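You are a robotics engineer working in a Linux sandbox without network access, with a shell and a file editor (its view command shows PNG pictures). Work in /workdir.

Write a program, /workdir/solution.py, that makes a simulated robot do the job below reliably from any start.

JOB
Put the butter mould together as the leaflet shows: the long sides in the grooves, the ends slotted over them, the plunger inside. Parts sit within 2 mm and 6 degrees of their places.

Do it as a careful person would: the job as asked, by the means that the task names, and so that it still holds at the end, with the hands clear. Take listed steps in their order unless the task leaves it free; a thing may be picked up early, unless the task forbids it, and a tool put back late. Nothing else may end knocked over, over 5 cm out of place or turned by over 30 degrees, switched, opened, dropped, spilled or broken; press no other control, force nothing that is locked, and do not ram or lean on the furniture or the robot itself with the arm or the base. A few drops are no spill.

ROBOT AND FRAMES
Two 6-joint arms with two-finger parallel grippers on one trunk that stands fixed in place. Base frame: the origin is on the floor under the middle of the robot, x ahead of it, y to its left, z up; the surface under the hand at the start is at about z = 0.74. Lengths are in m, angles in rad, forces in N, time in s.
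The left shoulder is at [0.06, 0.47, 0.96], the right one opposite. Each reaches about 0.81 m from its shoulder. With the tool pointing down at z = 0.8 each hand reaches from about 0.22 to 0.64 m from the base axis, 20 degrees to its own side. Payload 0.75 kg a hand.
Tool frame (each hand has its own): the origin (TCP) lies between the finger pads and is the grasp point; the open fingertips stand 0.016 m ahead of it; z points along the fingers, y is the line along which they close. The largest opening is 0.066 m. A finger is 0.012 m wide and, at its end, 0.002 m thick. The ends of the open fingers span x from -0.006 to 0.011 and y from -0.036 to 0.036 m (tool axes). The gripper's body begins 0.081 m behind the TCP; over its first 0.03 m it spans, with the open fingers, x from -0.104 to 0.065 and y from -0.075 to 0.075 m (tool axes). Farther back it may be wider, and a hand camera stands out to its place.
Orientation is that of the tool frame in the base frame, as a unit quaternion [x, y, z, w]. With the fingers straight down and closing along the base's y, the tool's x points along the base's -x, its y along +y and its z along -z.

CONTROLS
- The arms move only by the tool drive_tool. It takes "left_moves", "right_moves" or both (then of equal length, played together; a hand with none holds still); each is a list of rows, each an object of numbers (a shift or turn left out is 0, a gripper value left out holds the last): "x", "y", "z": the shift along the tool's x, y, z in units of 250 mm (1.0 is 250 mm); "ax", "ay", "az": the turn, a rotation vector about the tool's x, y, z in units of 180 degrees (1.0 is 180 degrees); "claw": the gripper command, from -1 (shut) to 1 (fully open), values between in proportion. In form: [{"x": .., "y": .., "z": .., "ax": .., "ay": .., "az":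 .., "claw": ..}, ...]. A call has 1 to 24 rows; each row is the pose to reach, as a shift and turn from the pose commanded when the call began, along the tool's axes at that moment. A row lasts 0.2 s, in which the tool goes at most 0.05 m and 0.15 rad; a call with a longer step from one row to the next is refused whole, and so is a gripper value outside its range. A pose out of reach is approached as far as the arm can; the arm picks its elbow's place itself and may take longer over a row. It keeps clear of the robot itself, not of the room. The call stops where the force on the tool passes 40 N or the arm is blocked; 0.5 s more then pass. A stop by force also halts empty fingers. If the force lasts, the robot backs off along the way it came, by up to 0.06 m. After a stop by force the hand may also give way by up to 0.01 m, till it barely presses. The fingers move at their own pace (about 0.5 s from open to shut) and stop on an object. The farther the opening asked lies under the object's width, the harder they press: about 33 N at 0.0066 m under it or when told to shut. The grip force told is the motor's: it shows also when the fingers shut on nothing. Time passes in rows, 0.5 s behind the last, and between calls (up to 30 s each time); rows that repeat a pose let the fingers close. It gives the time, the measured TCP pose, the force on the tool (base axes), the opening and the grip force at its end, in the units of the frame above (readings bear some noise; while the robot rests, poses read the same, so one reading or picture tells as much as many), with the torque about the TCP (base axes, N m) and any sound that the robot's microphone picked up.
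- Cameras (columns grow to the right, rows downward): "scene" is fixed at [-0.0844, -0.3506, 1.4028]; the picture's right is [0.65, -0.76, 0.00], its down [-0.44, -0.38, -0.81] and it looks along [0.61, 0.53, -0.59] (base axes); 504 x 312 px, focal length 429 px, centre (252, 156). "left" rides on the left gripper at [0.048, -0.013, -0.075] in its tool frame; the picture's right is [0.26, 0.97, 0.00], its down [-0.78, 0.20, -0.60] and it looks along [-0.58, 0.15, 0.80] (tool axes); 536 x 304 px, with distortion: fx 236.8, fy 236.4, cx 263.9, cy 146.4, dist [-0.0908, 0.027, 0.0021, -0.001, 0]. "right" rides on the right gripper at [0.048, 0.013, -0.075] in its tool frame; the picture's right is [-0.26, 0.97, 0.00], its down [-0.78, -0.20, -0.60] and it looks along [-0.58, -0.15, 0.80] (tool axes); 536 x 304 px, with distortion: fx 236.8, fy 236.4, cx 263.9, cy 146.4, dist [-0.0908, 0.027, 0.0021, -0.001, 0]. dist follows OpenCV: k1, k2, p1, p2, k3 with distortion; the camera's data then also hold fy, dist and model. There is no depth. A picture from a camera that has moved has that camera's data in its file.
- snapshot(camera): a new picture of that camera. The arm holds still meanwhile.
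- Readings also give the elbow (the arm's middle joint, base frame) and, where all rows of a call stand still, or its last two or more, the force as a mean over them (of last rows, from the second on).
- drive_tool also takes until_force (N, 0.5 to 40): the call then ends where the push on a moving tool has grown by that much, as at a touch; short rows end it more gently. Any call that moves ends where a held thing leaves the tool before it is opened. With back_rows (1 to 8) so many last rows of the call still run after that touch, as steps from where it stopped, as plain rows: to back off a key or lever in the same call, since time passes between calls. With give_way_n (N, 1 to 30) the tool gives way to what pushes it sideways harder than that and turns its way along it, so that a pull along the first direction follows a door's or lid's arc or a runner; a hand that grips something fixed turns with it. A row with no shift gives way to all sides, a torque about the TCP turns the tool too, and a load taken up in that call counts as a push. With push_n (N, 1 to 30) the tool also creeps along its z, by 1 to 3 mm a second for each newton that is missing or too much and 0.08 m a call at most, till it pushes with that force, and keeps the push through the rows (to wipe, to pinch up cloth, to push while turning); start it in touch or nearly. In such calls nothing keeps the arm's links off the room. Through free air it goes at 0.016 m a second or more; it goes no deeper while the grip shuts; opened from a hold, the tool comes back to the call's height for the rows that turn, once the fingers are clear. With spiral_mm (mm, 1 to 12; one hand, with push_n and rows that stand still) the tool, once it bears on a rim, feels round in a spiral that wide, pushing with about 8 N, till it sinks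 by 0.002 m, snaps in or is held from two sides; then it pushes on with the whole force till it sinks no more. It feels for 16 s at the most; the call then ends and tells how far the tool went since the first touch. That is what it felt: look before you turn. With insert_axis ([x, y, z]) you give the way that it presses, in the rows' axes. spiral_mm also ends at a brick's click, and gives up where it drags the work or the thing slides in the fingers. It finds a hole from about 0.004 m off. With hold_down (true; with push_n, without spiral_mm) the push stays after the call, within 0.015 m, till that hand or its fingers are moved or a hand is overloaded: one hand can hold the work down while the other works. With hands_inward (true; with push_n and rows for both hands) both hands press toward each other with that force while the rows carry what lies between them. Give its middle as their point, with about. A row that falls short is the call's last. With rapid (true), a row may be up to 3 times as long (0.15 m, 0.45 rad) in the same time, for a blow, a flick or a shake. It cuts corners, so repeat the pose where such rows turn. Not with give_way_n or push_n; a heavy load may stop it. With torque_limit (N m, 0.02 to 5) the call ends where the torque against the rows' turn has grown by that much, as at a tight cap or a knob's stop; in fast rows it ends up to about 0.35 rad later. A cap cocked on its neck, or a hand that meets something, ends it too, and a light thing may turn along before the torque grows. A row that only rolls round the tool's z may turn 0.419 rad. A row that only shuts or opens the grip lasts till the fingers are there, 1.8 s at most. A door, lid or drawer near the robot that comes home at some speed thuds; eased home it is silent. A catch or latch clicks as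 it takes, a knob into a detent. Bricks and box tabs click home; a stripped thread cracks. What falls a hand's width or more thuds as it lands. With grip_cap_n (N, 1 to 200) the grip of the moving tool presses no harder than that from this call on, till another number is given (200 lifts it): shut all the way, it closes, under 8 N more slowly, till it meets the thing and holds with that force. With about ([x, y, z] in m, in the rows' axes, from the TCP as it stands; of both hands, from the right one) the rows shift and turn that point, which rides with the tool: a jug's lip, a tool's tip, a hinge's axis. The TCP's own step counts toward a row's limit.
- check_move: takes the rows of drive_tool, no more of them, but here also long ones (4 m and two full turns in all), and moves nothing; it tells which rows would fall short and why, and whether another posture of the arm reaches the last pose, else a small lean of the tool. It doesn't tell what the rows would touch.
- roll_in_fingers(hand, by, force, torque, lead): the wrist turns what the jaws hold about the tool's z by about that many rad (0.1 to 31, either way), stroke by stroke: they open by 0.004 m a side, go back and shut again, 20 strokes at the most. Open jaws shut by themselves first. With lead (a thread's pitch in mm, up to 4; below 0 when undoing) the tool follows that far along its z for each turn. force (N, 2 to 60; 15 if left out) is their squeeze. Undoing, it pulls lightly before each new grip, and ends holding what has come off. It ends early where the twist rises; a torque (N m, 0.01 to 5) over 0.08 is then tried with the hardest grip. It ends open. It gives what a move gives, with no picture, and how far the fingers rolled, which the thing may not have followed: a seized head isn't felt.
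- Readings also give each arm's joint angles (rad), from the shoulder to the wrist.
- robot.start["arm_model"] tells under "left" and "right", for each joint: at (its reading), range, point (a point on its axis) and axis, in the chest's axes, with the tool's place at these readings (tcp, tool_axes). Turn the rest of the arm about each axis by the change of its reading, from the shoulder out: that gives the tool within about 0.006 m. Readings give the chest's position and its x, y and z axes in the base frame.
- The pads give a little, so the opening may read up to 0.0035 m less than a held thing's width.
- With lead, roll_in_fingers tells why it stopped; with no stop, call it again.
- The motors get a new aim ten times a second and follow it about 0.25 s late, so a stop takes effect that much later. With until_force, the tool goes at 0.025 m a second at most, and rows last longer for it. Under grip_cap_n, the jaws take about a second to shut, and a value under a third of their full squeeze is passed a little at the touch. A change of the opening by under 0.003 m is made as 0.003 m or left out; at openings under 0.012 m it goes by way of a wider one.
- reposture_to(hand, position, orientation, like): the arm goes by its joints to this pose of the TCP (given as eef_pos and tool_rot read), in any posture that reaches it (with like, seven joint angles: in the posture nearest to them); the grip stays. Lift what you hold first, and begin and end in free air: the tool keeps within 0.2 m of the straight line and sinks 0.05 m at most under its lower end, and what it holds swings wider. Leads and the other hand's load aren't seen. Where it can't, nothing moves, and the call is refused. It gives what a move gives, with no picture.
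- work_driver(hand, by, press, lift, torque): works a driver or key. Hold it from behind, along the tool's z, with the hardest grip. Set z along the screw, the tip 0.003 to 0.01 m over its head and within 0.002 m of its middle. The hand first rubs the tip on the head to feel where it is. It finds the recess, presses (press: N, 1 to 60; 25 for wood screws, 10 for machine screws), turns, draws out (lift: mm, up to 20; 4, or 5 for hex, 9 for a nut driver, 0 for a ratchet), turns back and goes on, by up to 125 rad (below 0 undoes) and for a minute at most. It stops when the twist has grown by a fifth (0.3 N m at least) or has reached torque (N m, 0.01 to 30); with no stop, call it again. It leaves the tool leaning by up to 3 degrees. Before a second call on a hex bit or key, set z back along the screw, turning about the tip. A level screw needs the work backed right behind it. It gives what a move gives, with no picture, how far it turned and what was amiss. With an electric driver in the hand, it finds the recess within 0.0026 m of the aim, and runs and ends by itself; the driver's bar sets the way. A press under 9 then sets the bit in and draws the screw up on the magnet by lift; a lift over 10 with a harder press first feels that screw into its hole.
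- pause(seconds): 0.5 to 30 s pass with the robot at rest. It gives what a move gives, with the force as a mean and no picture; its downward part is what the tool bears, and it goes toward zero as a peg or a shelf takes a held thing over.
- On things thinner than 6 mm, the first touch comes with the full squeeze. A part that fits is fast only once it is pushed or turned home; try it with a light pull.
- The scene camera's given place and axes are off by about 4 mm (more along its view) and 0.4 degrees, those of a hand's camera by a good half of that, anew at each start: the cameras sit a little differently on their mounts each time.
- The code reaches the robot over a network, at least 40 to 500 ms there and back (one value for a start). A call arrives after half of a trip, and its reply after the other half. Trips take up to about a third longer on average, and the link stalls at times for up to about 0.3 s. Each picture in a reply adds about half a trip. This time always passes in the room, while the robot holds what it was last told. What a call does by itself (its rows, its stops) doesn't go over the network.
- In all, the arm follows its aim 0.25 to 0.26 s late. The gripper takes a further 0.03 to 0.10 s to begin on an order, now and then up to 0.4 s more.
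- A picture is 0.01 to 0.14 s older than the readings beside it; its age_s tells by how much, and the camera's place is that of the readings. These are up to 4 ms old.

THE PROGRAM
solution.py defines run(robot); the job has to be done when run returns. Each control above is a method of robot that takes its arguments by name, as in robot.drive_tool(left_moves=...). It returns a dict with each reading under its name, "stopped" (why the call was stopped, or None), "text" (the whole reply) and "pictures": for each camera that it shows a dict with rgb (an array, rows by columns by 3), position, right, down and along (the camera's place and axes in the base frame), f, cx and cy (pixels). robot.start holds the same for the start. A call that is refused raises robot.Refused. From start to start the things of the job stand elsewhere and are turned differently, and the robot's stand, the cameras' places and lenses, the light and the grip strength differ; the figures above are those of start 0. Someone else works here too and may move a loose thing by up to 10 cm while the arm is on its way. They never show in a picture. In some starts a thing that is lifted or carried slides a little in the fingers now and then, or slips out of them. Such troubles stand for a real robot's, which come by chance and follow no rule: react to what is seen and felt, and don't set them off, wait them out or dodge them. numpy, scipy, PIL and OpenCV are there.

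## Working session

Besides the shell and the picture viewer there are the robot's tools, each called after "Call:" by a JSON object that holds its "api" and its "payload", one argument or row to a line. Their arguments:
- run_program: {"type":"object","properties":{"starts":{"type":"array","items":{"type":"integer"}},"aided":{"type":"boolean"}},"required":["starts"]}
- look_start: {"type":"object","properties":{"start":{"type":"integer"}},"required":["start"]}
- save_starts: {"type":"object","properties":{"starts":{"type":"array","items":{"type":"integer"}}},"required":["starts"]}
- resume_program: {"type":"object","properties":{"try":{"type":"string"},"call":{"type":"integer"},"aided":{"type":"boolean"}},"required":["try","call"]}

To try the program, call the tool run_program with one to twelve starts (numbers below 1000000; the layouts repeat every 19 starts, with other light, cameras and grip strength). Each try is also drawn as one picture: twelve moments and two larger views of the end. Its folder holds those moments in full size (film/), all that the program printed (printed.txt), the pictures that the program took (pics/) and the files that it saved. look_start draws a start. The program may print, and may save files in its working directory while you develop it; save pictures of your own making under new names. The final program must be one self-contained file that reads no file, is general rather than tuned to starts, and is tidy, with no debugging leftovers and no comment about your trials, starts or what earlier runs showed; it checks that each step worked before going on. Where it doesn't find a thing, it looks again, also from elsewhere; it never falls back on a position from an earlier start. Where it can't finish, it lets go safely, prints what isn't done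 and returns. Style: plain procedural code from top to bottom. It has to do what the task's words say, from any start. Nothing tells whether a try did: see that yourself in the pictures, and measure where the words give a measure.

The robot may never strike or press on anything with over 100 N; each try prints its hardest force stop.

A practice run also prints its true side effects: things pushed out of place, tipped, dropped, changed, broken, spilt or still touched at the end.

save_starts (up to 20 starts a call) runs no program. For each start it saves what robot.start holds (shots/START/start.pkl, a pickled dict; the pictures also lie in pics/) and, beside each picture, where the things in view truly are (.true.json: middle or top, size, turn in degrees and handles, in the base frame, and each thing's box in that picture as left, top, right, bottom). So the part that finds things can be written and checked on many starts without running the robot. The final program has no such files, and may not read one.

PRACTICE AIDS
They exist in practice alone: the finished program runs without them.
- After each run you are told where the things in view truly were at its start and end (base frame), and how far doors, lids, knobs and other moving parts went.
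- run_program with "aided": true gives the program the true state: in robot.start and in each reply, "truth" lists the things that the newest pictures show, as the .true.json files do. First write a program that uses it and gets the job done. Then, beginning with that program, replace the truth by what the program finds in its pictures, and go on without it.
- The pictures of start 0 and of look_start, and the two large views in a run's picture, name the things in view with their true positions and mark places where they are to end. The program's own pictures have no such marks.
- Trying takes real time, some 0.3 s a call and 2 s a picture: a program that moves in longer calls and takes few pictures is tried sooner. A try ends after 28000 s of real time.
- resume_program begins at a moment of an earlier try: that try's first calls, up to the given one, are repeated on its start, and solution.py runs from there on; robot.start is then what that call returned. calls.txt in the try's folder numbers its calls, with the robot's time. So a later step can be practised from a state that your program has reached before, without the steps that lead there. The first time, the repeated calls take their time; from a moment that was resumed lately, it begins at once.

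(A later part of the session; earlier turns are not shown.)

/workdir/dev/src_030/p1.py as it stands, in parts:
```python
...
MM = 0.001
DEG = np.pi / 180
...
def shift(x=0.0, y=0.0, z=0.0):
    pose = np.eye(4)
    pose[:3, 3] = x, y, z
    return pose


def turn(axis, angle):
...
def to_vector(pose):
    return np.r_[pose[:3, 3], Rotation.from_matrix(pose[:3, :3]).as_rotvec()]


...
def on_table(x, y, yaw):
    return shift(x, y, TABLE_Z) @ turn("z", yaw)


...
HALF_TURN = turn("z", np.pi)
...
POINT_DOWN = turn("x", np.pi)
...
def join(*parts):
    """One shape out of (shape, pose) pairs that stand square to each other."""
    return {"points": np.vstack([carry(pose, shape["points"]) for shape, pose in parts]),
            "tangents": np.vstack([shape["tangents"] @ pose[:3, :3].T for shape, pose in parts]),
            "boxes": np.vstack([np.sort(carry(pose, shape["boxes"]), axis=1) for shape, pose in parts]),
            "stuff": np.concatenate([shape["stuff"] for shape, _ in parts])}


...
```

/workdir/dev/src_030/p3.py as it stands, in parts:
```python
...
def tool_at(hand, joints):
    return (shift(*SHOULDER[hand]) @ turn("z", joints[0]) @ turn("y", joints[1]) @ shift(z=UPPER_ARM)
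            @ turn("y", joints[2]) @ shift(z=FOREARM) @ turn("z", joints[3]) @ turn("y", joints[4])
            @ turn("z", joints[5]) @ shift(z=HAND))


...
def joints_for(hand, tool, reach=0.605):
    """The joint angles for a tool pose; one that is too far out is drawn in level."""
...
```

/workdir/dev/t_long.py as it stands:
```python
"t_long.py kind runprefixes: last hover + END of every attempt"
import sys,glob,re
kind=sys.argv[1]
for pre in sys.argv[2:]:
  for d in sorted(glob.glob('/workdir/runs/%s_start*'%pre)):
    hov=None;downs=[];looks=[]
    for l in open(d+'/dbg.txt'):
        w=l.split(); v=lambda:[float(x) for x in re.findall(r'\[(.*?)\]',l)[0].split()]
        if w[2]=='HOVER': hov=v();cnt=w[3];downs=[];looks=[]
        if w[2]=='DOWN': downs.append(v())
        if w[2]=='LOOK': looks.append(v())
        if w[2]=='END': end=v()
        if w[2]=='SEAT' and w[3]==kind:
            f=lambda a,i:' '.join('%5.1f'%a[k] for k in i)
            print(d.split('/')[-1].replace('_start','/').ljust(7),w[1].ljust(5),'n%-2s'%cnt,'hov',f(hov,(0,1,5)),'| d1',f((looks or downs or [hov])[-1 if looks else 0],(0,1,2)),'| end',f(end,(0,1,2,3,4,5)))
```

View /workdir/dev/z2.png

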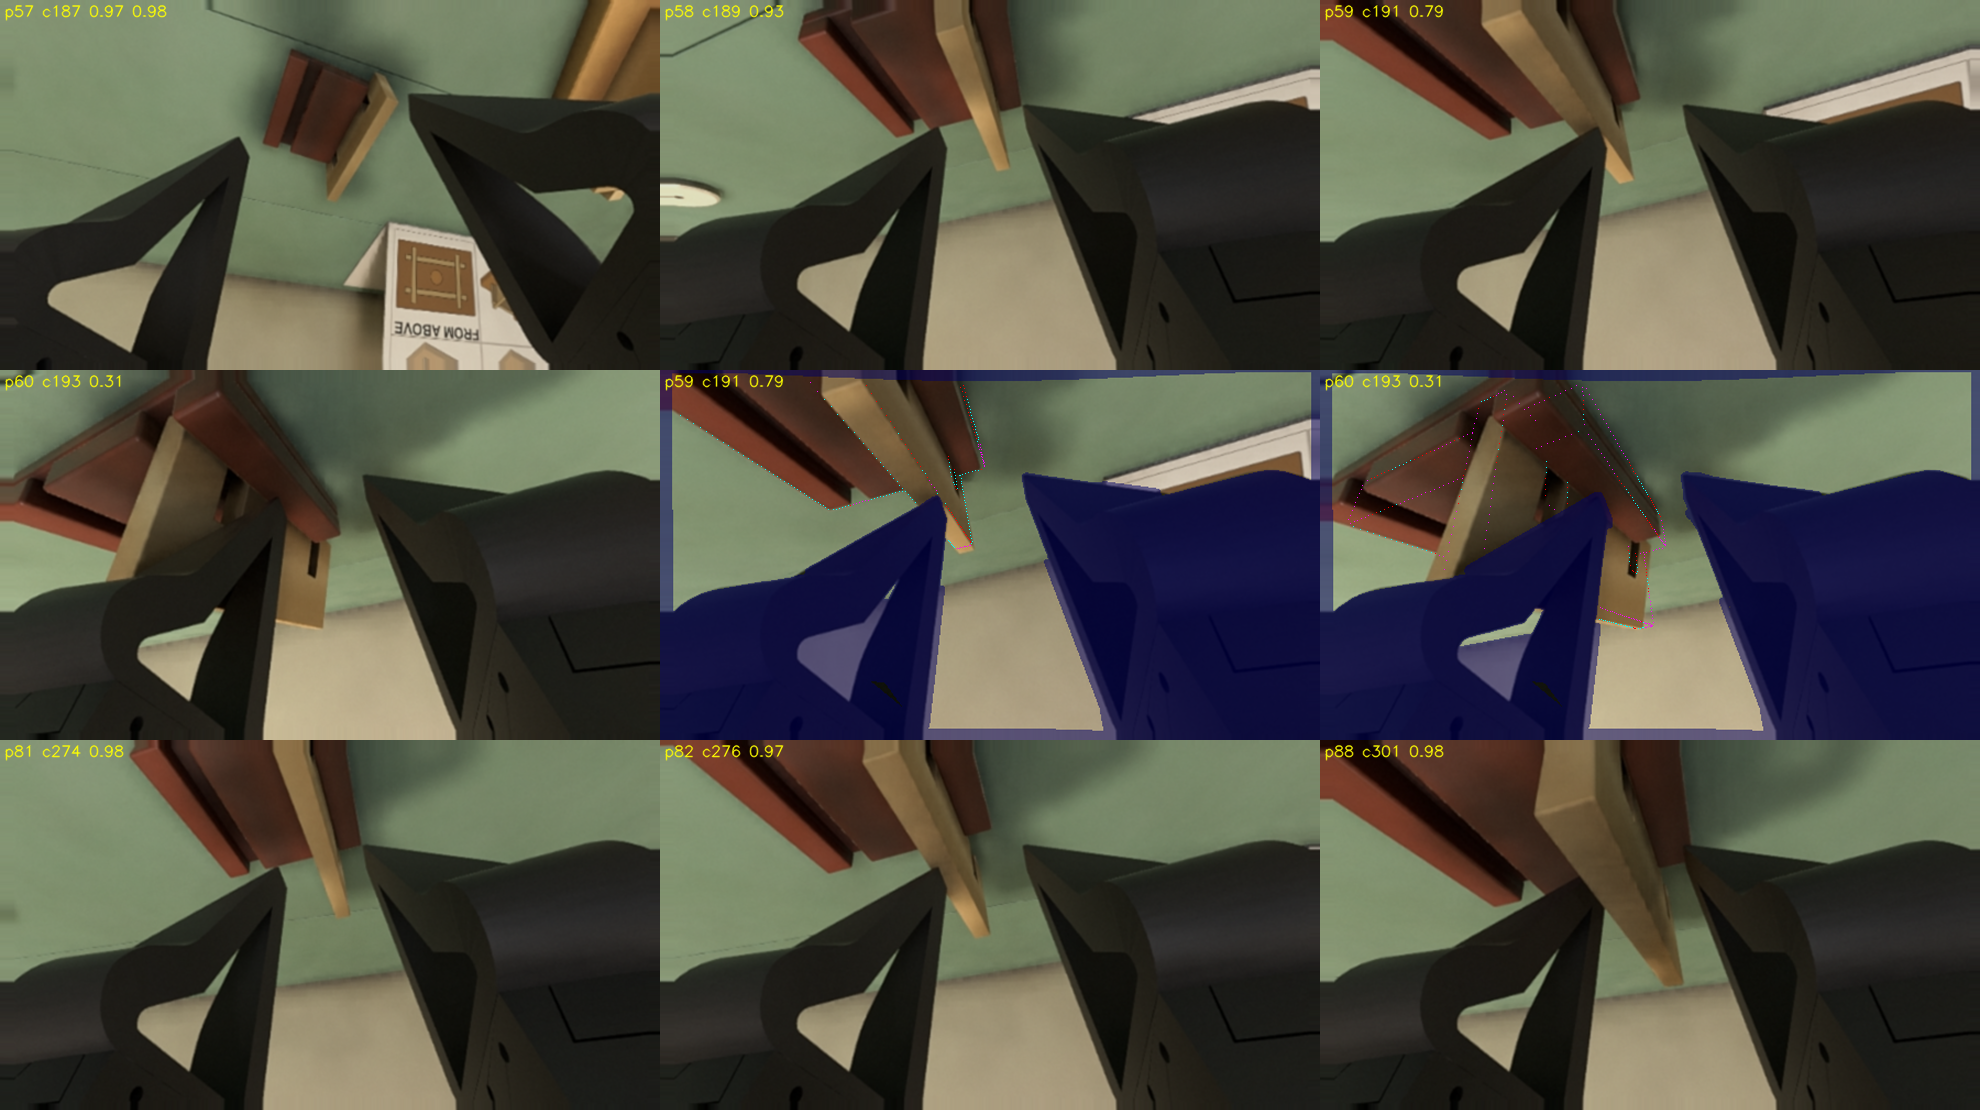

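View /workdir/dev/z1.png

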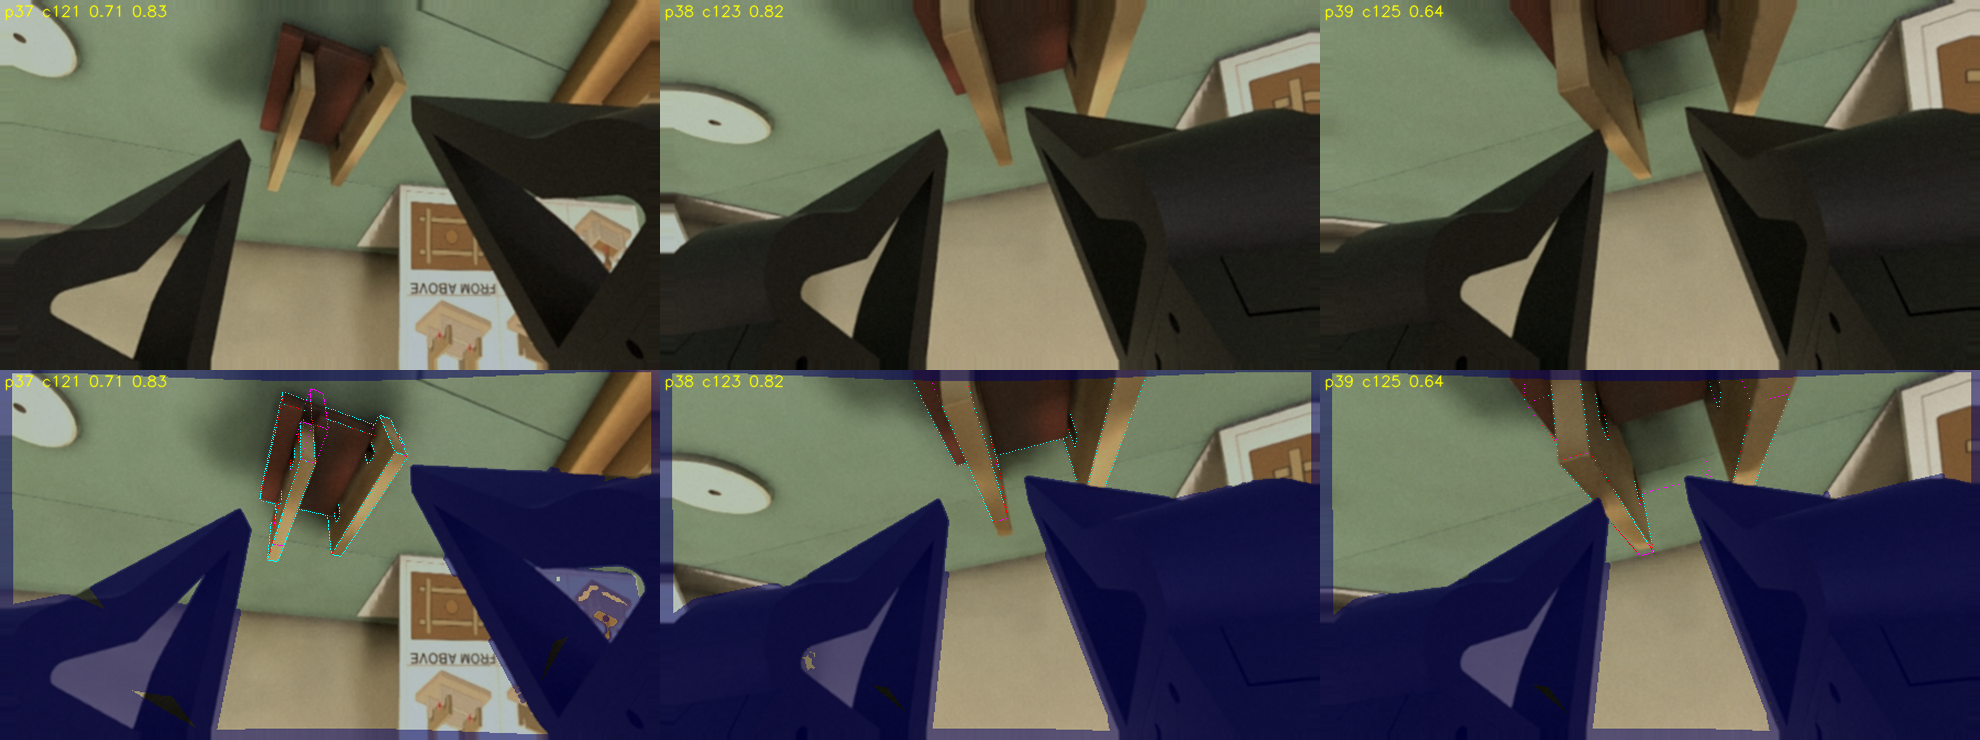

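```bash
cd /workdir; cat > dev/t_ls.py <<'E'
import pickle,sys,numpy as np
L=pickle.load(open('runs/%s/log.pkl'%sys.argv[1],'rb'))
for e in L:
    if int(sys.argv[2])<=e['n']<=int(sys.argv[3]):
        T=e['truth'] or []
        if isinstance(T,dict): T=T.get('things',[])
        print('p%d c%d'%(e['n'],e['call']),'cam',np.round(np.array(e['picture']['position'])*1000).astype(int),' | '.join('%s %s y%s t%s'%(t['name'][:9],np.round(np.array(t['centre'])*1000).astype(int),t.get('yaw'),t.get('tilt')) for t in T if any(k in t['name'] for k in sys.argv[4:])))
E
python dev/t_ls.py 031_start27 0 3 end drain; python dev/t_ls.py 031_start27 33 46 end drain; echo; python dev/t_ls.py 031_start30 54 60 end drain;python dev/t_ls.py 031_start30 80 89 end drain; sed -n 118,130p runs/031_start27/calls.txt | cut -c1-200
```

```text
p0 c0 cam [ 319  190 1104] 
p0 c0 cam [ 328 -170 1075] 
p1 c5 cam [  81  766 1624] short mou [618 -75 774] y-2.0 t0 | short mou [ 616 -131  774] y-2.0 t0
p2 c7 cam [395 170 968] short mou [618 -75 774] y-2.0 t0 | short mou [ 616 -131  774] y-2.0 t0 | draining  [ 617 -103  750] y-92.0 t0
p3 c9 cam [420 134 916] short mou [618 -75 774] y-2.0 t0 | short mou [ 616 -131  774] y-2.0 t0 | draining  [ 617 -103  750] y-92.0 t0
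p33 c100 cam [ 543 -104  867] short mou [623 -73 774] y-2.0 t0 | short mou [ 644 -129  774] y-2.0 t2 | draining  [ 622 -101  750] y-92.0 t0
p34 c112 cam [361 184 990] short mou [624 -73 774] y-1.0 t0 | short mou [ 646 -129  774] y-2.0 t0 | draining  [ 623 -101  750] y-92.0 t0
p35 c114 cam [492 223 969] short mou [624 -73 774] y-1.0 t0 | short mou [ 646 -129  774] y-2.0 t0 | draining  [ 623 -101  750] y-92.0 t0
p36 c117 cam [412  58 970] short mou [624 -73 774] y-1.0 t0 | short mou [ 646 -129  774] y-2.0 t0 | draining  [ 623 -101  750] y-92.0 t0
p37 c121 cam [ 498 -157  951] short mou [624 -73 774] y-1.0 t0 | short mou [ 646 -129  774] y-2.0 t0 | draining  [ 623 -101  750] y-92.0 t0
p38 c123 cam [ 531 -114  876] short mou [624 -73 774] y-1.0 t0 | short mou [ 646 -129  774] y-2.0 t0 | draining  [ 623 -101  750] y-92.0 t0
p39 c125 cam [ 572 -105  854] short mou [624 -73 774] y-1.0 t0 | short mou [ 686 -130  773] y-1.0 t3 | draining  [ 624 -101  750] y-91.0 t0
p40 c137 cam [363 187 993] short mou [625 -73 774] y-1.0 t0 | short mou [ 691 -134  773] y-2.0 t11 | draining  [ 625 -101  750] y-91.0 t0
p41 c139 cam [493 224 970] short mou [625 -73 774] y-1.0 t0 | short mou [ 691 -134  773] y-2.0 t11 | draining  [ 625 -101  750] y-91.0 t0
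p42 c142 cam [412  58 970] short mou [625 -73 774] y-1.0 t0 | short mou [ 691 -134  773] y-2.0 t11 | draining  [ 625 -101  750] y-91.0 t0
p43 c146 cam [ 498 -158  953] short mou [625 -73 774] y-1.0 t0 | short mou [ 691 -134  773] y-2.0 t11 | draining  [ 625 -101  750] y-91.0 t0
p44 c148 cam [ 555 -276  997] short mou [625 -73 774] y-1.0 t0 | short mou [ 691 -134  773] y-2.0 t11 | draining  [ 625 -101  750] y-91.0 t0
p45 c150 cam [452 -74 998] short mou [625 -73 774] y-1.0 t0 | short mou [ 691 -134  773] y-2.0 t11 | draining  [ 625 -101  750] y-91.0 t0
p46 c152 cam [ 528 -113  875] short mou [625 -73 774] y-1.0 t0 | short mou [ 691 -134  773] y-2.0 t11 | draining  [ 625 -101  750] y-91.0 t0

p54 c175 cam [ 491 -150  966] short mou [630 -71 774] y-24.0 t0 | short mou [528 178 788] y120.0 t0 | draining  [619 -96 750] y-114.0 t0
p55 c177 cam [496 -77 883] short mou [630 -71 774] y-24.0 t0 | short mou [528 178 788] y120.0 t0 | draining  [619 -96 750] y-114.0 t0
p56 c179 cam [518 -87 822] short mou [630 -71 774] y-24.0 t0 | short mou [528 178 788] y120.0 t0 | draining  [619 -96 750] y-114.0 t0
p57 c187 cam [ 482 -160  979] short mou [597 -83 774] y-4.0 t0 | short mou [528 178 788] y120.0 t0 | draining  [ 595 -111  750] y-94.0 t0
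p58 c189 cam [490 -66 880] short mou [597 -83 774] y-4.0 t0 | short mou [528 178 788] y120.0 t0 | draining  [ 595 -111  750] y-94.0 t0
p59 c191 cam [521 -52 857] short mou [606 -82 775] y-4.0 t1 | short mou [528 178 788] y120.0 t0 | draining  [ 595 -111  750] y-94.0 t0
p60 c193 cam [521 -68 821] short mou [ 615 -112  775] y6.0 t14 | short mou [528 178 788] y120.0 t0 | draining  [ 601 -137  750] y-84.0 t0
p80 c272 cam [ 485 -160  982] short mou [ 599 -115  774] y7.0 t0 | short mou [528 178 788] y120.0 t0 | draining  [ 593 -144  750] y-83.0 t0
p81 c274 cam [ 506 -118  898] short mou [ 599 -115  774] y7.0 t0 | short mou [528 178 788] y120.0 t0 | draining  [ 593 -144  750] y-83.0 t0
p82 c276 cam [ 534 -103  869] short mou [ 620 -111  774] y7.0 t0 | short mou [528 178 788] y120.0 t0 | draining  [ 593 -144  750] y-83.0 t0
p83 c288 cam [376 188 988] short mou [ 621 -112  774] y7.0 t0 | short mou [528 178 788] y120.0 t0 | draining  [542 514 750] y-75.0 t0 | draining  [ 593 -144  750] y-83.0 t0
p84 c290 cam [504 233 970] short mou [ 621 -112  774] y7.0 t0 | short mou [528 178 788] y120.0 t0 | draining  [542 514 750] y-75.0 t0 | draining  [ 593 -144  750] y-83.0 t0
p85 c293 cam [430  62 970] short mou [ 621 -112  774] y7.0 t0 | short mou [528 178 788] y120.0 t0 | draining  [ 593 -144  750] y-83.0 t0 | draining  [542 514 750] y-75.0 t0
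p86 c297 cam [ 491 -165  969] short mou [ 621 -112  774] y7.0 t0 | short mou [528 178 788] y120.0 t0 | draining  [ 593 -144  750] y-83.0 t0
p87 c299 cam [ 516 -118  883] short mou [ 621 -112  774] y7.0 t0 | short mou [528 178 788] y120.0 t0 | draining  [ 593 -144  750] y-83.0 t0
p88 c301 cam [ 544 -112  834] short mou [ 621 -112  774] y7.0 t0 | short mou [528 178 788] y120.0 t0 | draining  [ 593 -144  750] y-83.0 t0
p89 c303 cam [ 553 -102  861] short mou [ 641 -109  774] y7.0 t8 | short mou [528 178 788] y120.0 t0 | draining  [ 593 -144  750] y-83.0 t0
118 227.1 s drive_tool
119 228.0 s reposture_to
120 232.0 s drive_tool
121 232.2 s snapshot
122 238.6 s drive_tool
123 238.7 s snapshot
124 243.8 s drive_tool
125 244.0 s snapshot
126 247.7 s pause
127 248.6 s drive_tool
128 249.5 s reposture_to
129 250.6 s drive_tool
130 252.1 s drive_tool
```

```bash
cd /workdir; cat > dev/t_swing.py <<'E'
exec(open('src/p1.py').read()+open('src/p2.py').read()+open('src/p3.py').read())
np.set_printoptions(precision=1,suppress=True)
for hand,x,y,yaw,lean in (("right",.6,-.085,-3,30),("right",.646,-.128,-2,33),("right",.55,-.1,30,15),("left",.52,.5,10,0),("left",.58,.5,-20,9),("left",.5,.2,-30,0),("left",.5,.2,50,0)):
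    pose=on_table(x,y,yaw*DEG); pose=pose@HALF_TURN
    tool=pose@shift(z=.043)@POINT_DOWN@turn("y",-lean*DEG)
    q=joints_for(hand,tool); sw=np.array([20, 9, -20, 25, 15, 30])*.001
    print(hand,x,y,lean,"q",q.round(2),"tip shift",to_vector(inv(tool@shift(z=.016))@tool_at(hand,q+sw)@shift(z=.016))[:3]/MM, "each",[round(to_vector(inv(tool)@tool_at(hand,q+sw*e))[1]/MM,1) for e in np.eye(6)],
      "back",(joints_for(hand,tool@shift(z=-.06))-q)*1000)
E
python dev/t_swing.py; grep -c "sight" runs/031_start*/dbg.txt
```

```text
right 0.6 -0.085 30 q [ 0.7  1.3  0.5 -0.4  1.   1. ] tip shift [10.  12.8 -4.2] each [np.float64(10.3), np.float64(-1.1), np.float64(3.4), np.float64(2.4), np.float64(-2.5), np.float64(-0.0)] back [  37.1 -197.3  214.6  -17.4   -0.1   48.1]
right 0.646 -0.128 33 q [ 0.6  1.4  0.5 -0.4  0.9  0.9] tip shift [ 8.5 13.9 -3.9] each [np.float64(11.4), np.float64(-1.0), np.float64(2.9), np.float64(2.5), np.float64(-2.3), np.float64(-0.0)] back [  35.6 -220.5  267.1  -32.6  -26.5   66.6]
right 0.55 -0.1 15 q [ 0.7  1.2  0.8 -0.   1.   0.1] tip shift [ 0.9 16.8 -0.5] each [np.float64(12.2), np.float64(-0.2), np.float64(0.8), np.float64(4.0), np.float64(-0.5), np.float64(-0.0)] back [   3.8 -150.2   89.7    0.5   60.6    1.3]
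left 0.52 0.5 0 q [ 0.1  0.8  1.4  0.   0.9 -0.1] tip shift [-4.3 13.2 -0.6] each [np.float64(9.2), np.float64(0.2), np.float64(-0.8), np.float64(3.9), np.float64(0.3), np.float64(-0.0)] back [   0.  -111.   -35.2   -0.   146.2    0. ]
left 0.58 0.5 9 q [ 0.1  0.9  1.2 -0.1  0.8  0.5] tip shift [ 3.6 14.1 -0.8] each [np.float64(9.5), np.float64(-0.7), np.float64(3.0), np.float64(3.3), np.float64(-1.4), np.float64(0.0)] back [   8.1 -128.5   13.5    6.3  115.1   -3.5]
left 0.5 0.2 0 q [-0.6  1.   1.1  0.   1.1 -0. ] tip shift [-2.5 15.1 -0.6] each [np.float64(10.3), np.float64(0.0), np.float64(-0.2), np.float64(4.4), np.float64(0.1), np.float64(0.0)] back [  0.  -95.5 -39.3  -0.  134.8   0. ]
left 0.5 0.2 0 q [-0.6  1.   1.1  0.   1.1 -1.4] tip shift [-15.3   0.2  -0.6] each [np.float64(1.6), np.float64(1.6), np.float64(-6.8), np.float64(0.6), np.float64(3.0), np.float64(0.0)] back [  0.  -95.5 -39.3  -0.  134.8   0. ]
runs/031_start22/dbg.txt:102
runs/031_start23/dbg.txt:106
runs/031_start25/dbg.txt:77
runs/031_start26/dbg.txt:96
runs/031_start27/dbg.txt:96
runs/031_start29/dbg.txt:86
runs/031_start30/dbg.txt:131
runs/031_start31/dbg.txt:113
runs/031_start32/dbg.txt:63
runs/031_start34/dbg.txt:96
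runs/031_start36/dbg.txt:76
runs/031_start37/dbg.txt:94
```

```bash
cd /workdir; cat dev/t_down.py; python dev/t_long.py end 030 031 | cut -c1-200 | tail -40; python dev/t_down.py end bad 028 029 030 031 | cut -c1-250
```

```text
"end descents: trace of x,y per step"
import sys,glob,re
kind=sys.argv[1];only=sys.argv[2]
for pre in sys.argv[3:]:
  for d in sorted(glob.glob('/workdir/runs/%s_start*'%pre)):
    tr=[]
    for l in open(d+'/dbg.txt'):
        w=l.split(); v=lambda i=0:[float(x) for x in re.findall(r'\[(.*?)\]',l)[i].split()]
        if w[2]=='HOVER': tr=[('H',v(),[0,0])]
        if w[2]=='DOWN': tr.append(('D',v(),v(1)))
        if w[2]=='LOOK': tr.append(('L',v(),None))
        if w[2]=='END': tr.append(('E',v(),None))
        if w[2]=='SEAT' and w[3]==kind:
            bad=float(w[-1])>3
            if only=='all' or (only=='bad')==bad:
                t=[t for t in tr if t[0] in 'HE' or 15<t[1][2]<34]
                print(d.split('/')[-1].replace('_start','/').ljust(7),' '.join('%s%.0f(%.1f,%.1f)%s'%(k,o[2],o[0],o[1],'' if not s or k=='H' else 's%.1f,%.1f'%tuple(s)) for k,o,s in t))
030/17  p50   n2  hov   0.2   0.1   0.3 | d1   0.1   1.2  28.9 | end   0.5   0.1   0.0  -0.2  -0.2   0.0
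030/17  p76   n6  hov  -0.1   0.2  -0.3 | d1  -1.1  -0.0  30.3 | end  -0.1   0.1   0.5  -0.3  -0.1   0.1
030/2   p48   n2  hov  -0.5   0.1   0.1 | d1   1.0  -0.2  29.0 | end  -0.3  -0.4  -0.3   0.3  -0.2   0.1
030/2   p65   n0  hov   0.3   0.3   0.4 | d1   0.8   0.0  32.5 | end   0.1  -0.0   1.0  -0.5  -0.4   0.3
030/5   p62   n1  hov  -0.1   0.4   0.0 | d1   0.5  -0.4  31.8 | end   0.5   0.2   0.1  -0.3  -0.5   0.1
030/5   p80   n2  hov   0.5  -0.4   0.0 | d1  -0.8   0.1  32.1 | end   0.8   0.8  -0.6  -0.1  -0.1  -0.4
030/6   p67   n1  hov  -0.0   0.3  -0.2 | d1  -0.6   0.6  30.1 | end  -0.7  -0.3  -0.7  -0.6   0.4  -0.1
030/6   p82   n3  hov   0.6  -0.7   0.3 | d1   0.8  -0.4  31.6 | end   0.7   0.1  -0.4  -0.1  -0.2  -0.1
030/9   p68   n0  hov   0.1   0.2   0.1 | d1   0.1   0.2  32.2 | end  -0.7  -0.3   0.8   0.1   0.2   0.8
030/9   p97   n2  hov  -0.2  -0.1  -0.1 | d1  -0.3   0.2  35.0 | end  -1.0  -0.1   1.8   0.3   0.4  -0.0
031/22  p52   n4  hov  -0.5   0.0  -0.1 | d1  -0.3  -0.0  32.7 | end   0.1   0.3  -0.4  -0.2  -0.6   0.2
031/22  p82   n5  hov  -0.5   0.6  -0.2 | d1  -0.8   0.5  52.6 | end   0.8   0.6  34.1   0.2   0.2  -0.4
031/22  p87   n2  hov  -0.4   0.1  -0.2 | d1  -0.7   0.6  33.9 | end  -1.1   0.1  29.8   0.1  -0.2   0.9
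031/22  p98   n0  hov   0.5   0.1  -0.1 | d1   1.1   0.1  34.6 | end  -1.3  -0.3  -1.0  -0.2   0.1   0.0
031/23  p60   n2  hov   0.7  -0.2  -0.2 | d1  -0.5   1.1  33.0 | end   0.8   2.0  -1.6   0.0  -0.2   0.5
031/23  p83   n1  hov   0.3   0.4   0.1 | d1   0.4   0.6  32.2 | end  -0.1   0.1   1.0  -0.2   0.1  -0.1
031/25  p54   n3  hov   0.1  -0.1  -0.3 | d1  -0.4   1.3  28.2 | end  -1.4   0.2  -1.6   0.5   0.8  -0.4
031/25  p68   n1  hov  -0.2   0.2   0.0 | d1  -0.2  -0.3  29.1 | end   0.3  -0.4   0.4  -0.2  -0.4  -0.3
031/26  p67   n3  hov   0.5   0.1  -0.0 | d1  -0.2   0.0  30.7 | end  -0.3  -0.1  -1.0  -0.4   0.1  -0.1
031/26  p89   n3  hov   0.4   0.6   0.3 | d1   0.5   0.0  29.8 | end  -0.3  -0.1  -0.3   0.0   0.3   0.2
031/27  p69   n5  hov   0.8   0.4  -0.1 | d1   0.9   0.0  33.1 | end   0.1   0.2   0.2  -0.2   0.4   0.3
031/27  p87   n0  hov   0.2  -0.2  -0.2 | d1   0.4   0.3  31.3 | end  -0.7   0.1   2.0  -0.2  -0.1  -0.4
031/29  p60   n3  hov  -0.2   0.4  -0.2 | d1  -0.5   1.5  29.1 | end  -0.1   0.1   1.7  -0.3  -0.6  -0.0
031/29  p78   n0  hov  -0.0   0.1   0.2 | d1  -0.2   0.6  30.5 | end  -0.9   0.1  -0.1   0.3   0.2  -0.5
031/30  p51   n0  hov   0.0  -0.2  -0.3 | d1  -0.2  -0.1  30.9 | end  -0.5   0.0   0.5   0.3  -0.2   0.0
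031/30  p121  n2  hov   0.4  -0.3  -0.2 | d1  -0.4  -0.3  32.2 | end  -0.9  -0.1  -0.5   0.1   0.2  -0.1
031/31  p61   n2  hov   0.1  -0.1  -0.1 | d1  -0.6  -0.5  29.2 | end   0.0  -0.2   0.8   0.1  -0.4  -0.2
031/31  p100  n1  hov   0.1  -0.2  -0.3 | d1   1.3  -0.8  29.0 | end   0.9  -0.8  27.0  -0.5   0.7   0.2
031/31  p106  n0  hov  -0.6   0.3   0.0 | d1  -0.9  -0.1  29.5 | end   0.1  -1.4  -0.5  -0.5  -0.2   0.3
031/32  p49   n2  hov  -0.3   0.1   0.0 | d1   0.4  -0.0  32.0 | end  -4.0   0.4  24.8   0.5   0.6  -0.0
031/32  p55   n0  hov  -0.3   0.1  -0.0 | d1  -0.6   0.3  31.1 | end   0.1   1.6  23.5   0.9  -0.8   0.2
031/32  p61   n4  hov   0.6   0.0   0.2 | d1  -0.7   0.2  31.3 | end  -0.9   1.9   8.6   0.3   4.1   0.2
031/34  p53   n2  hov  -0.3  -0.5  -0.0 | d1   0.9  -0.1  30.7 | end  -0.4  -0.0  -0.3  -0.3  -0.9   0.4
031/34  p72   n4  hov  -0.1  -0.2   0.2 | d1   0.3   0.1  33.4 | end   0.1  -0.4  25.9  -0.1  -0.3   0.2
031/34  p77   n0  hov  -0.4  -0.0   0.2 | d1  -1.1  -0.1  30.3 | end  -1.1   1.0  25.4   0.8   0.4   0.3
031/34  p82   n0  hov   0.1  -0.0   0.1 | d1   0.3  -0.1  31.9 | end  -0.8   0.1  -1.2   0.4  -0.0   0.3
031/36  p48   n1  hov  -0.1   0.3  -0.1 | d1  -0.2   1.7  28.7 | end   0.2  -0.4  -0.9  -0.4  -0.1   0.2
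031/36  p70   n1  hov   0.3   0.3  -0.3 | d1  -0.4   0.3  31.6 | end  -0.6   0.3   0.6   0.4   0.1  -0.2
031/37  p55   n2  hov  -0.2   0.2  -0.1 | d1   0.4   0.5  29.7 | end  -0.9   0.6   1.5   0.5   0.1  -0.0
031/37  p82   n0  hov  -0.3   0.4  -0.2 | d1   0.0   0.0  32.4 | end  -0.5   0.3   0.5  -0.1  -0.3   0.3
028/10  H54(0.5,0.1) D32(0.2,0.2)s-0.2,0.9 L32(-1.1,1.1) D29(-0.3,1.0)s0.3,0.3 D25(-0.4,0.8)s0.3,-0.2 D23(-0.9,0.4)s0.3,-0.6 E23(-0.5,0.6)
028/10  H56(0.5,-0.1) D34(-1.4,1.6)s-0.1,-0.7 L33(-1.3,1.7) D33(-0.1,0.3)s0.6,-1.6 L33(-1.3,0.9) D30(0.6,0.8)s1.2,-2.0 L31(-1.1,1.0) D27(-0.4,0.4)s1.8,-2.0 D26(-1.4,0.2)s1.8,-2.0 D26(-2.0,-0.1)s2.0,-2.0 E25(-1.6,0.2)
028/10  H56(-0.8,0.5) D33(1.2,0.6)s2.0,-2.0 L33(0.8,1.1) D30(0.7,0.4)s1.6,-2.0 L30(0.1,0.9) D29(-0.7,0.1)s1.6,-2.0 E29(-1.9,0.1)
028/10  H55(0.1,-0.3) D30(-0.3,0.8)s0.6,0.8 L30(-1.0,1.2) D29(-0.3,1.0)s1.1,0.2 L29(-1.0,1.2) D27(1.1,1.0)s1.6,-0.4 D26(0.8,0.8)s1.1,-0.9 D26(-1.2,0.3)s0.6,-1.3 E26(-1.2,1.1)
028/10  H54(-0.6,-0.1) D32(0.2,0.6)s1.7,0.2 L33(-0.8,1.1) D28(-0.3,0.5)s2.0,-0.3 D26(-0.5,0.6)s2.0,-0.3 E26(-1.1,1.2)
028/10  H56(-0.3,-0.4) D33(-0.5,1.6)s0.5,-2.0 L33(-0.9,1.7) D32(-0.5,0.8)s0.9,-2.0 L32(-1.0,1.5) D29(0.6,1.3)s1.4,-2.0 L29(-0.6,1.7) D29(0.1,1.1)s1.4,-2.0 D24(-0.0,1.0)s1.4,-2.0 D23(-0.6,0.8)s1.4,-2.0 D22(-2.1,-0.1)s1.7,-2.0 E22(0.1,1.0)
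028/3   H55(0.5,0.1) D31(0.0,0.5)s0.0,-1.0 L26(0.9,0.2) D25(0.9,0.2)s-0.5,-1.0 E25(1.0,0.1)
028/3   H56(-0.5,-0.4) D33(-0.5,0.5)s1.0,0.0 L33(-0.3,0.2) D29(0.1,0.8)s1.0,0.0 D26(-0.8,0.6)s1.0,-0.4 D25(-1.9,0.6)s1.4,-0.4 E25(-0.7,0.2)
028/4   H55(-0.5,0.6) D32(0.3,-0.3)s-1.3,0.1 L33(-1.1,1.2) D29(-1.4,-0.6)s-0.8,-0.5 D25(-2.6,-1.0)s-0.1,-0.5 D24(2.9,-0.2)s1.2,0.1 E24(4.1,1.5)
028/4   H54(-0.7,0.9) E46(2.5,0.1)
028/4   H55(-0.3,0.7) E35(-1.7,1.7)
028/4   H55(-0.2,0.4) D31(-0.3,-0.3)s0.4,0.3 L31(-1.1,0.4) D27(-0.0,-1.0)s0.9,0.3 D26(0.2,-0.5)s0.9,0.8 E26(-0.8,0.2)
028/8   H55(0.6,-0.4) D33(-0.6,-0.3)s1.8,0.0 L32(0.1,-0.1) D28(0.4,0.8)s1.8,0.0 D25(0.7,0.4)s1.8,-0.4 D23(-0.9,-0.1)s1.4,-0.4 E23(1.1,0.2)
028/8   H56(0.5,-0.1) D33(-0.6,0.2)s0.9,-2.0 L32(-0.2,-0.4) D29(-0.3,-0.3)s0.9,-2.0 L29(0.1,-0.5) D25(0.3,-0.5)s0.9,-2.0 D25(-0.5,-0.7)s0.9,-2.0 E24(0.0,-1.2)
028/8   H55(-0.3,-0.5) D32(-0.5,0.4)s1.0,-0.3 L31(0.0,0.1) D28(0.1,0.6)s1.0,-0.3 D25(0.1,0.8)s1.0,-0.6 D21(0.1,1.0)s1.0,-1.0 D15(0.1,1.1)s1.0,-1.5 E10(0.1,2.3)
028/8   H55(0.3,-0.5) D30(0.6,0.7)s-0.7,-1.5 L30(0.9,-0.0) D28(0.5,0.4)s-1.1,-1.5 D22(-0.2,-0.0)s-1.1,-1.5 D20(-0.9,-0.4)s-1.1,-1.5 D16(-1.2,-0.3)s-0.6,-1.5 E3(-0.1,-0.2)
030/1   H56(-0.2,-0.2) D32(0.4,-0.2)s0.0,0.0 L30(-0.3,-1.2) D31(0.6,1.2)s0.0,0.6 L31(0.6,0.7) D27(0.8,1.1)s0.0,0.3 D24(0.8,0.6)s-0.4,-0.3 E23(-0.5,0.3)
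030/13  H54(-0.3,0.1) D34(1.9,-0.5)s-0.5,-0.4 L33(1.9,-0.5) D33(1.3,0.1)s-1.4,-0.4 L33(1.3,0.3) D32(0.1,0.2)s-2.0,-0.4 L32(0.9,0.6) D31(-0.6,0.3)s-2.0,-0.4 E30(-1.1,-1.3)
030/13  H55(0.3,-0.4) D32(-0.6,-0.3)s0.2,0.2 L32(-1.2,-0.1) D31(-0.9,-0.3)s0.8,0.2 L31(-1.4,0.0) D30(-1.1,-0.1)s1.5,0.2 L29(-1.3,0.1) D28(-1.5,0.3)s2.0,0.2 D26(-1.2,0.5)s2.0,0.2 E25(-1.0,0.6)
030/13  H55(-0.2,-0.3) D33(0.2,0.6)s0.3,-0.8 L33(-1.0,0.8) D31(-0.7,0.3)s0.8,-1.2 L31(-1.2,0.8) D28(-1.2,0.8)s1.4,-1.6 D25(-1.3,0.6)s2.0,-2.0 E24(-0.9,0.7)
031/22  H55(-0.5,0.6) E34(0.8,0.6)
031/22  H55(-0.4,0.1) D34(-0.5,0.4)s1.2,0.0 L34(-0.7,0.6) D31(0.3,0.2)s1.6,0.0 E30(-1.1,0.1)
031/31  H55(0.1,-0.2) D32(1.0,0.5)s-0.5,0.3 L31(1.5,-0.2) D31(1.7,0.2)s-1.2,0.3 L31(1.4,-0.1) D30(1.6,0.1)s-2.0,0.3 L30(1.4,-0.6) D29(1.5,-0.8)s-2.0,0.3 L29(1.3,-0.8) D29(1.2,-0.6)s-2.0,0.7 E27(0.9,-0.8)
031/32  H56(-0.3,0.1) D32(0.9,0.3)s-1.5,-0.4 L32(0.4,-0.0) D28(1.7,-0.2)s-1.5,-0.4 D26(0.9,-0.5)s-2.0,-0.4 D25(-3.0,0.4)s-2.0,-0.4 E25(-4.0,0.4)
031/32  H54(-0.3,0.1) D31(-0.8,1.2)s-1.1,0.0 L31(-0.8,1.3) D31(0.2,0.2)s-0.7,-0.6 L31(-0.6,0.3) D26(-0.6,1.2)s-0.7,-0.6 D24(-0.5,1.0)s-0.7,-1.3 D24(-3.0,1.6)s-0.7,-1.8 E23(0.1,1.6)
031/32  H55(0.6,0.0) D31(-0.1,0.1)s-2.0,-1.8 L31(-0.7,0.2) D26(-0.4,-0.6)s-1.6,-1.8 D23(-0.4,0.1)s-1.6,-1.8 D20(-0.5,0.6)s-1.6,-1.8 D16(-0.3,0.5)s-1.6,-1.8 E9(-0.9,1.9)
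031/34  H56(-0.1,-0.2) D33(0.1,0.5)s0.8,-0.4 L33(0.3,0.1) D28(1.1,0.1)s0.8,-0.4 D25(0.7,0.1)s0.2,-0.4 D24(-0.8,-0.0)s-0.1,-0.4 E26(0.1,-0.4)
031/34  H56(-0.4,-0.0) D33(0.5,0.6)s0.0,0.0 L33(-1.0,-0.0) D30(-0.3,0.1)s0.5,0.0 L30(-1.1,-0.1) D27(-1.6,0.8)s1.1,0.0 D26(-2.5,1.2)s1.9,-0.4 E25(-1.1,1.0)
```

```bash
cd /workdir; cp -r src dev/src_031; awk '{n=substr($2,2)+0; if (n>=55 && n<=78) print}' runs/031_start32/dbg.txt | grep -v DOWN | cut -c1-200 | head -70; python dev/ov.py runs/031_start32 3 1.1 56 61 62-68
```

```text
c169 p55 sight left base ok fits 5 m0.70 s153 z0.6 moved [0.3 2.6 -0.0 | -0.00 -0.00 0.23]
c169 p55 part end 2 SLID(0.56/46) e0.97 s54 moved [0.6 -0.1 -0.7 | 0.01 -0.93 -0.03] true-est [-6.  1.  0.] tilt 3
c169 p55 END [ 0.09  1.59 23.49  0.94 -0.79  0.24]
c169 p55 SEAT end 2 24.3
c171 p56 sight left base ok fits 5 m0.77 s180 z1.1 moved [0.4 -0.6 0.0 | 0.00 0.00 -0.02]
c171 p56 part end 2 ok e0.96 s57 moved [-0.0 0.0 -0.0 | 0.06 -0.02 0.03] true-est [-9.  1.  1.] tilt 3
c173 p57 sight left base ok fits 5 m0.75 s186 z0.7 moved [0.2 -0.1 0.0 | 0.00 0.00 0.02]
c173 p57 part end 2 ok e0.98 s64 moved [-0.0 -0.0 0.0 | -0.00 -0.00 0.07] true-est [-8.  1.  1.] tilt 2
c173 p57 HOVER 0 [-1.78 -0.09 57.    0.07  0.08 -0.04]
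c178 p58 sight left base ok fits 5 m0.79 s199 z0.5 moved [0.1 -0.0 -0.0 | -0.00 0.00 0.01]
c178 p58 part end 2 ok e0.99 s65 moved [-0.0 -0.0 0.0 | -0.03 0.00 0.09] true-est [-9.  1.  0.] tilt 2
c178 p58 HOVER 4 [ 0.55  0.02 55.32 -0.03  0.21  0.16]
c184 p59 sight left base ok fits 5 m0.85 s207 z1.5 moved [-0.2 0.0 0.0 | -0.00 0.00 -0.02]
c184 p59 part end 2 ok e0.99 s64 moved [-0.0 -0.0 -0.0 | -0.02 -0.00 0.12] true-est [-8.  1.  1.] tilt 2
c184 p59 LOOK [ 0.31  0.81 35.57  0.1  -0.01 -0.01]
c186 p60 sight left base ok fits 2 m0.80 s193 z1.1 moved [-0.2 0.0 0.0 | -0.00 0.00 -0.02]
c186 p60 part end 2 ok e0.99 s63 moved [-0.0 -0.0 -0.0 | -0.02 0.00 0.11] true-est [-9.  1.  1.] tilt 2
c186 p60 LOOK [-0.73  0.23 31.28 -0.15  0.15 -0.07]
c196 p61 sight left base ok fits 5 m0.76 s145 z2.0 moved [2.1 0.9 -0.0 | 0.00 0.00 0.18]
c196 p61 part end 2 SLID(0.57/36) e0.98 s49 moved [-2.1 -0.3 0.6 | -0.42 3.56 0.31] true-est [-8.  3.  1.] tilt 2
c196 p61 END [-0.88  1.92  8.62  0.32  4.13  0.19]
c196 p61 SEAT end 2 12.7
c199 p61 CHECKPOINT inspect
c202 p62 sight left base FAILED fits 5 m0.48 s130 z2.5 moved [0.0 0.0 0.0 | -0.00 0.00 -0.00]
c205 p63 sight left base FAILED fits 5 m0.51 s108 z0.4 moved [0.0 0.0 0.0 | -0.00 0.00 -0.00]
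c208 p64 sight left base FAILED fits 5 m0.32 s94 z4.1 moved [0.0 0.0 0.0 | -0.00 0.00 -0.00]
c210 p65 sight left base FAILED fits 5 m0.43 s156 z2.9 moved [0.0 0.0 0.0 | -0.00 0.00 -0.00]
c210 p65 TROUBLE the base isn't as it was
c210 p65 CHECKPOINT recover
c220 p66 sight left base FAILED fits 5 m0.36 s126 z2.0 moved [0.0 0.0 0.0 | -0.00 0.00 -0.00]
c222 p67 sight left base FAILED fits 5 m0.48 s181 z0.8 moved [0.0 0.0 0.0 | -0.00 0.00 -0.00]
c224 p68 sight left base FAILED fits 5 m0.52 s191 z1.2 moved [0.0 0.0 0.0 | -0.00 0.00 -0.00]
c226 p69 sight left base FAILED fits 5 m0.34 s119 z2.2 moved [0.0 0.0 0.0 | -0.00 0.00 -0.00]
c226 p69 TROUBLE the base isn't as it was
c226 p69 CHECKPOINT recover
```

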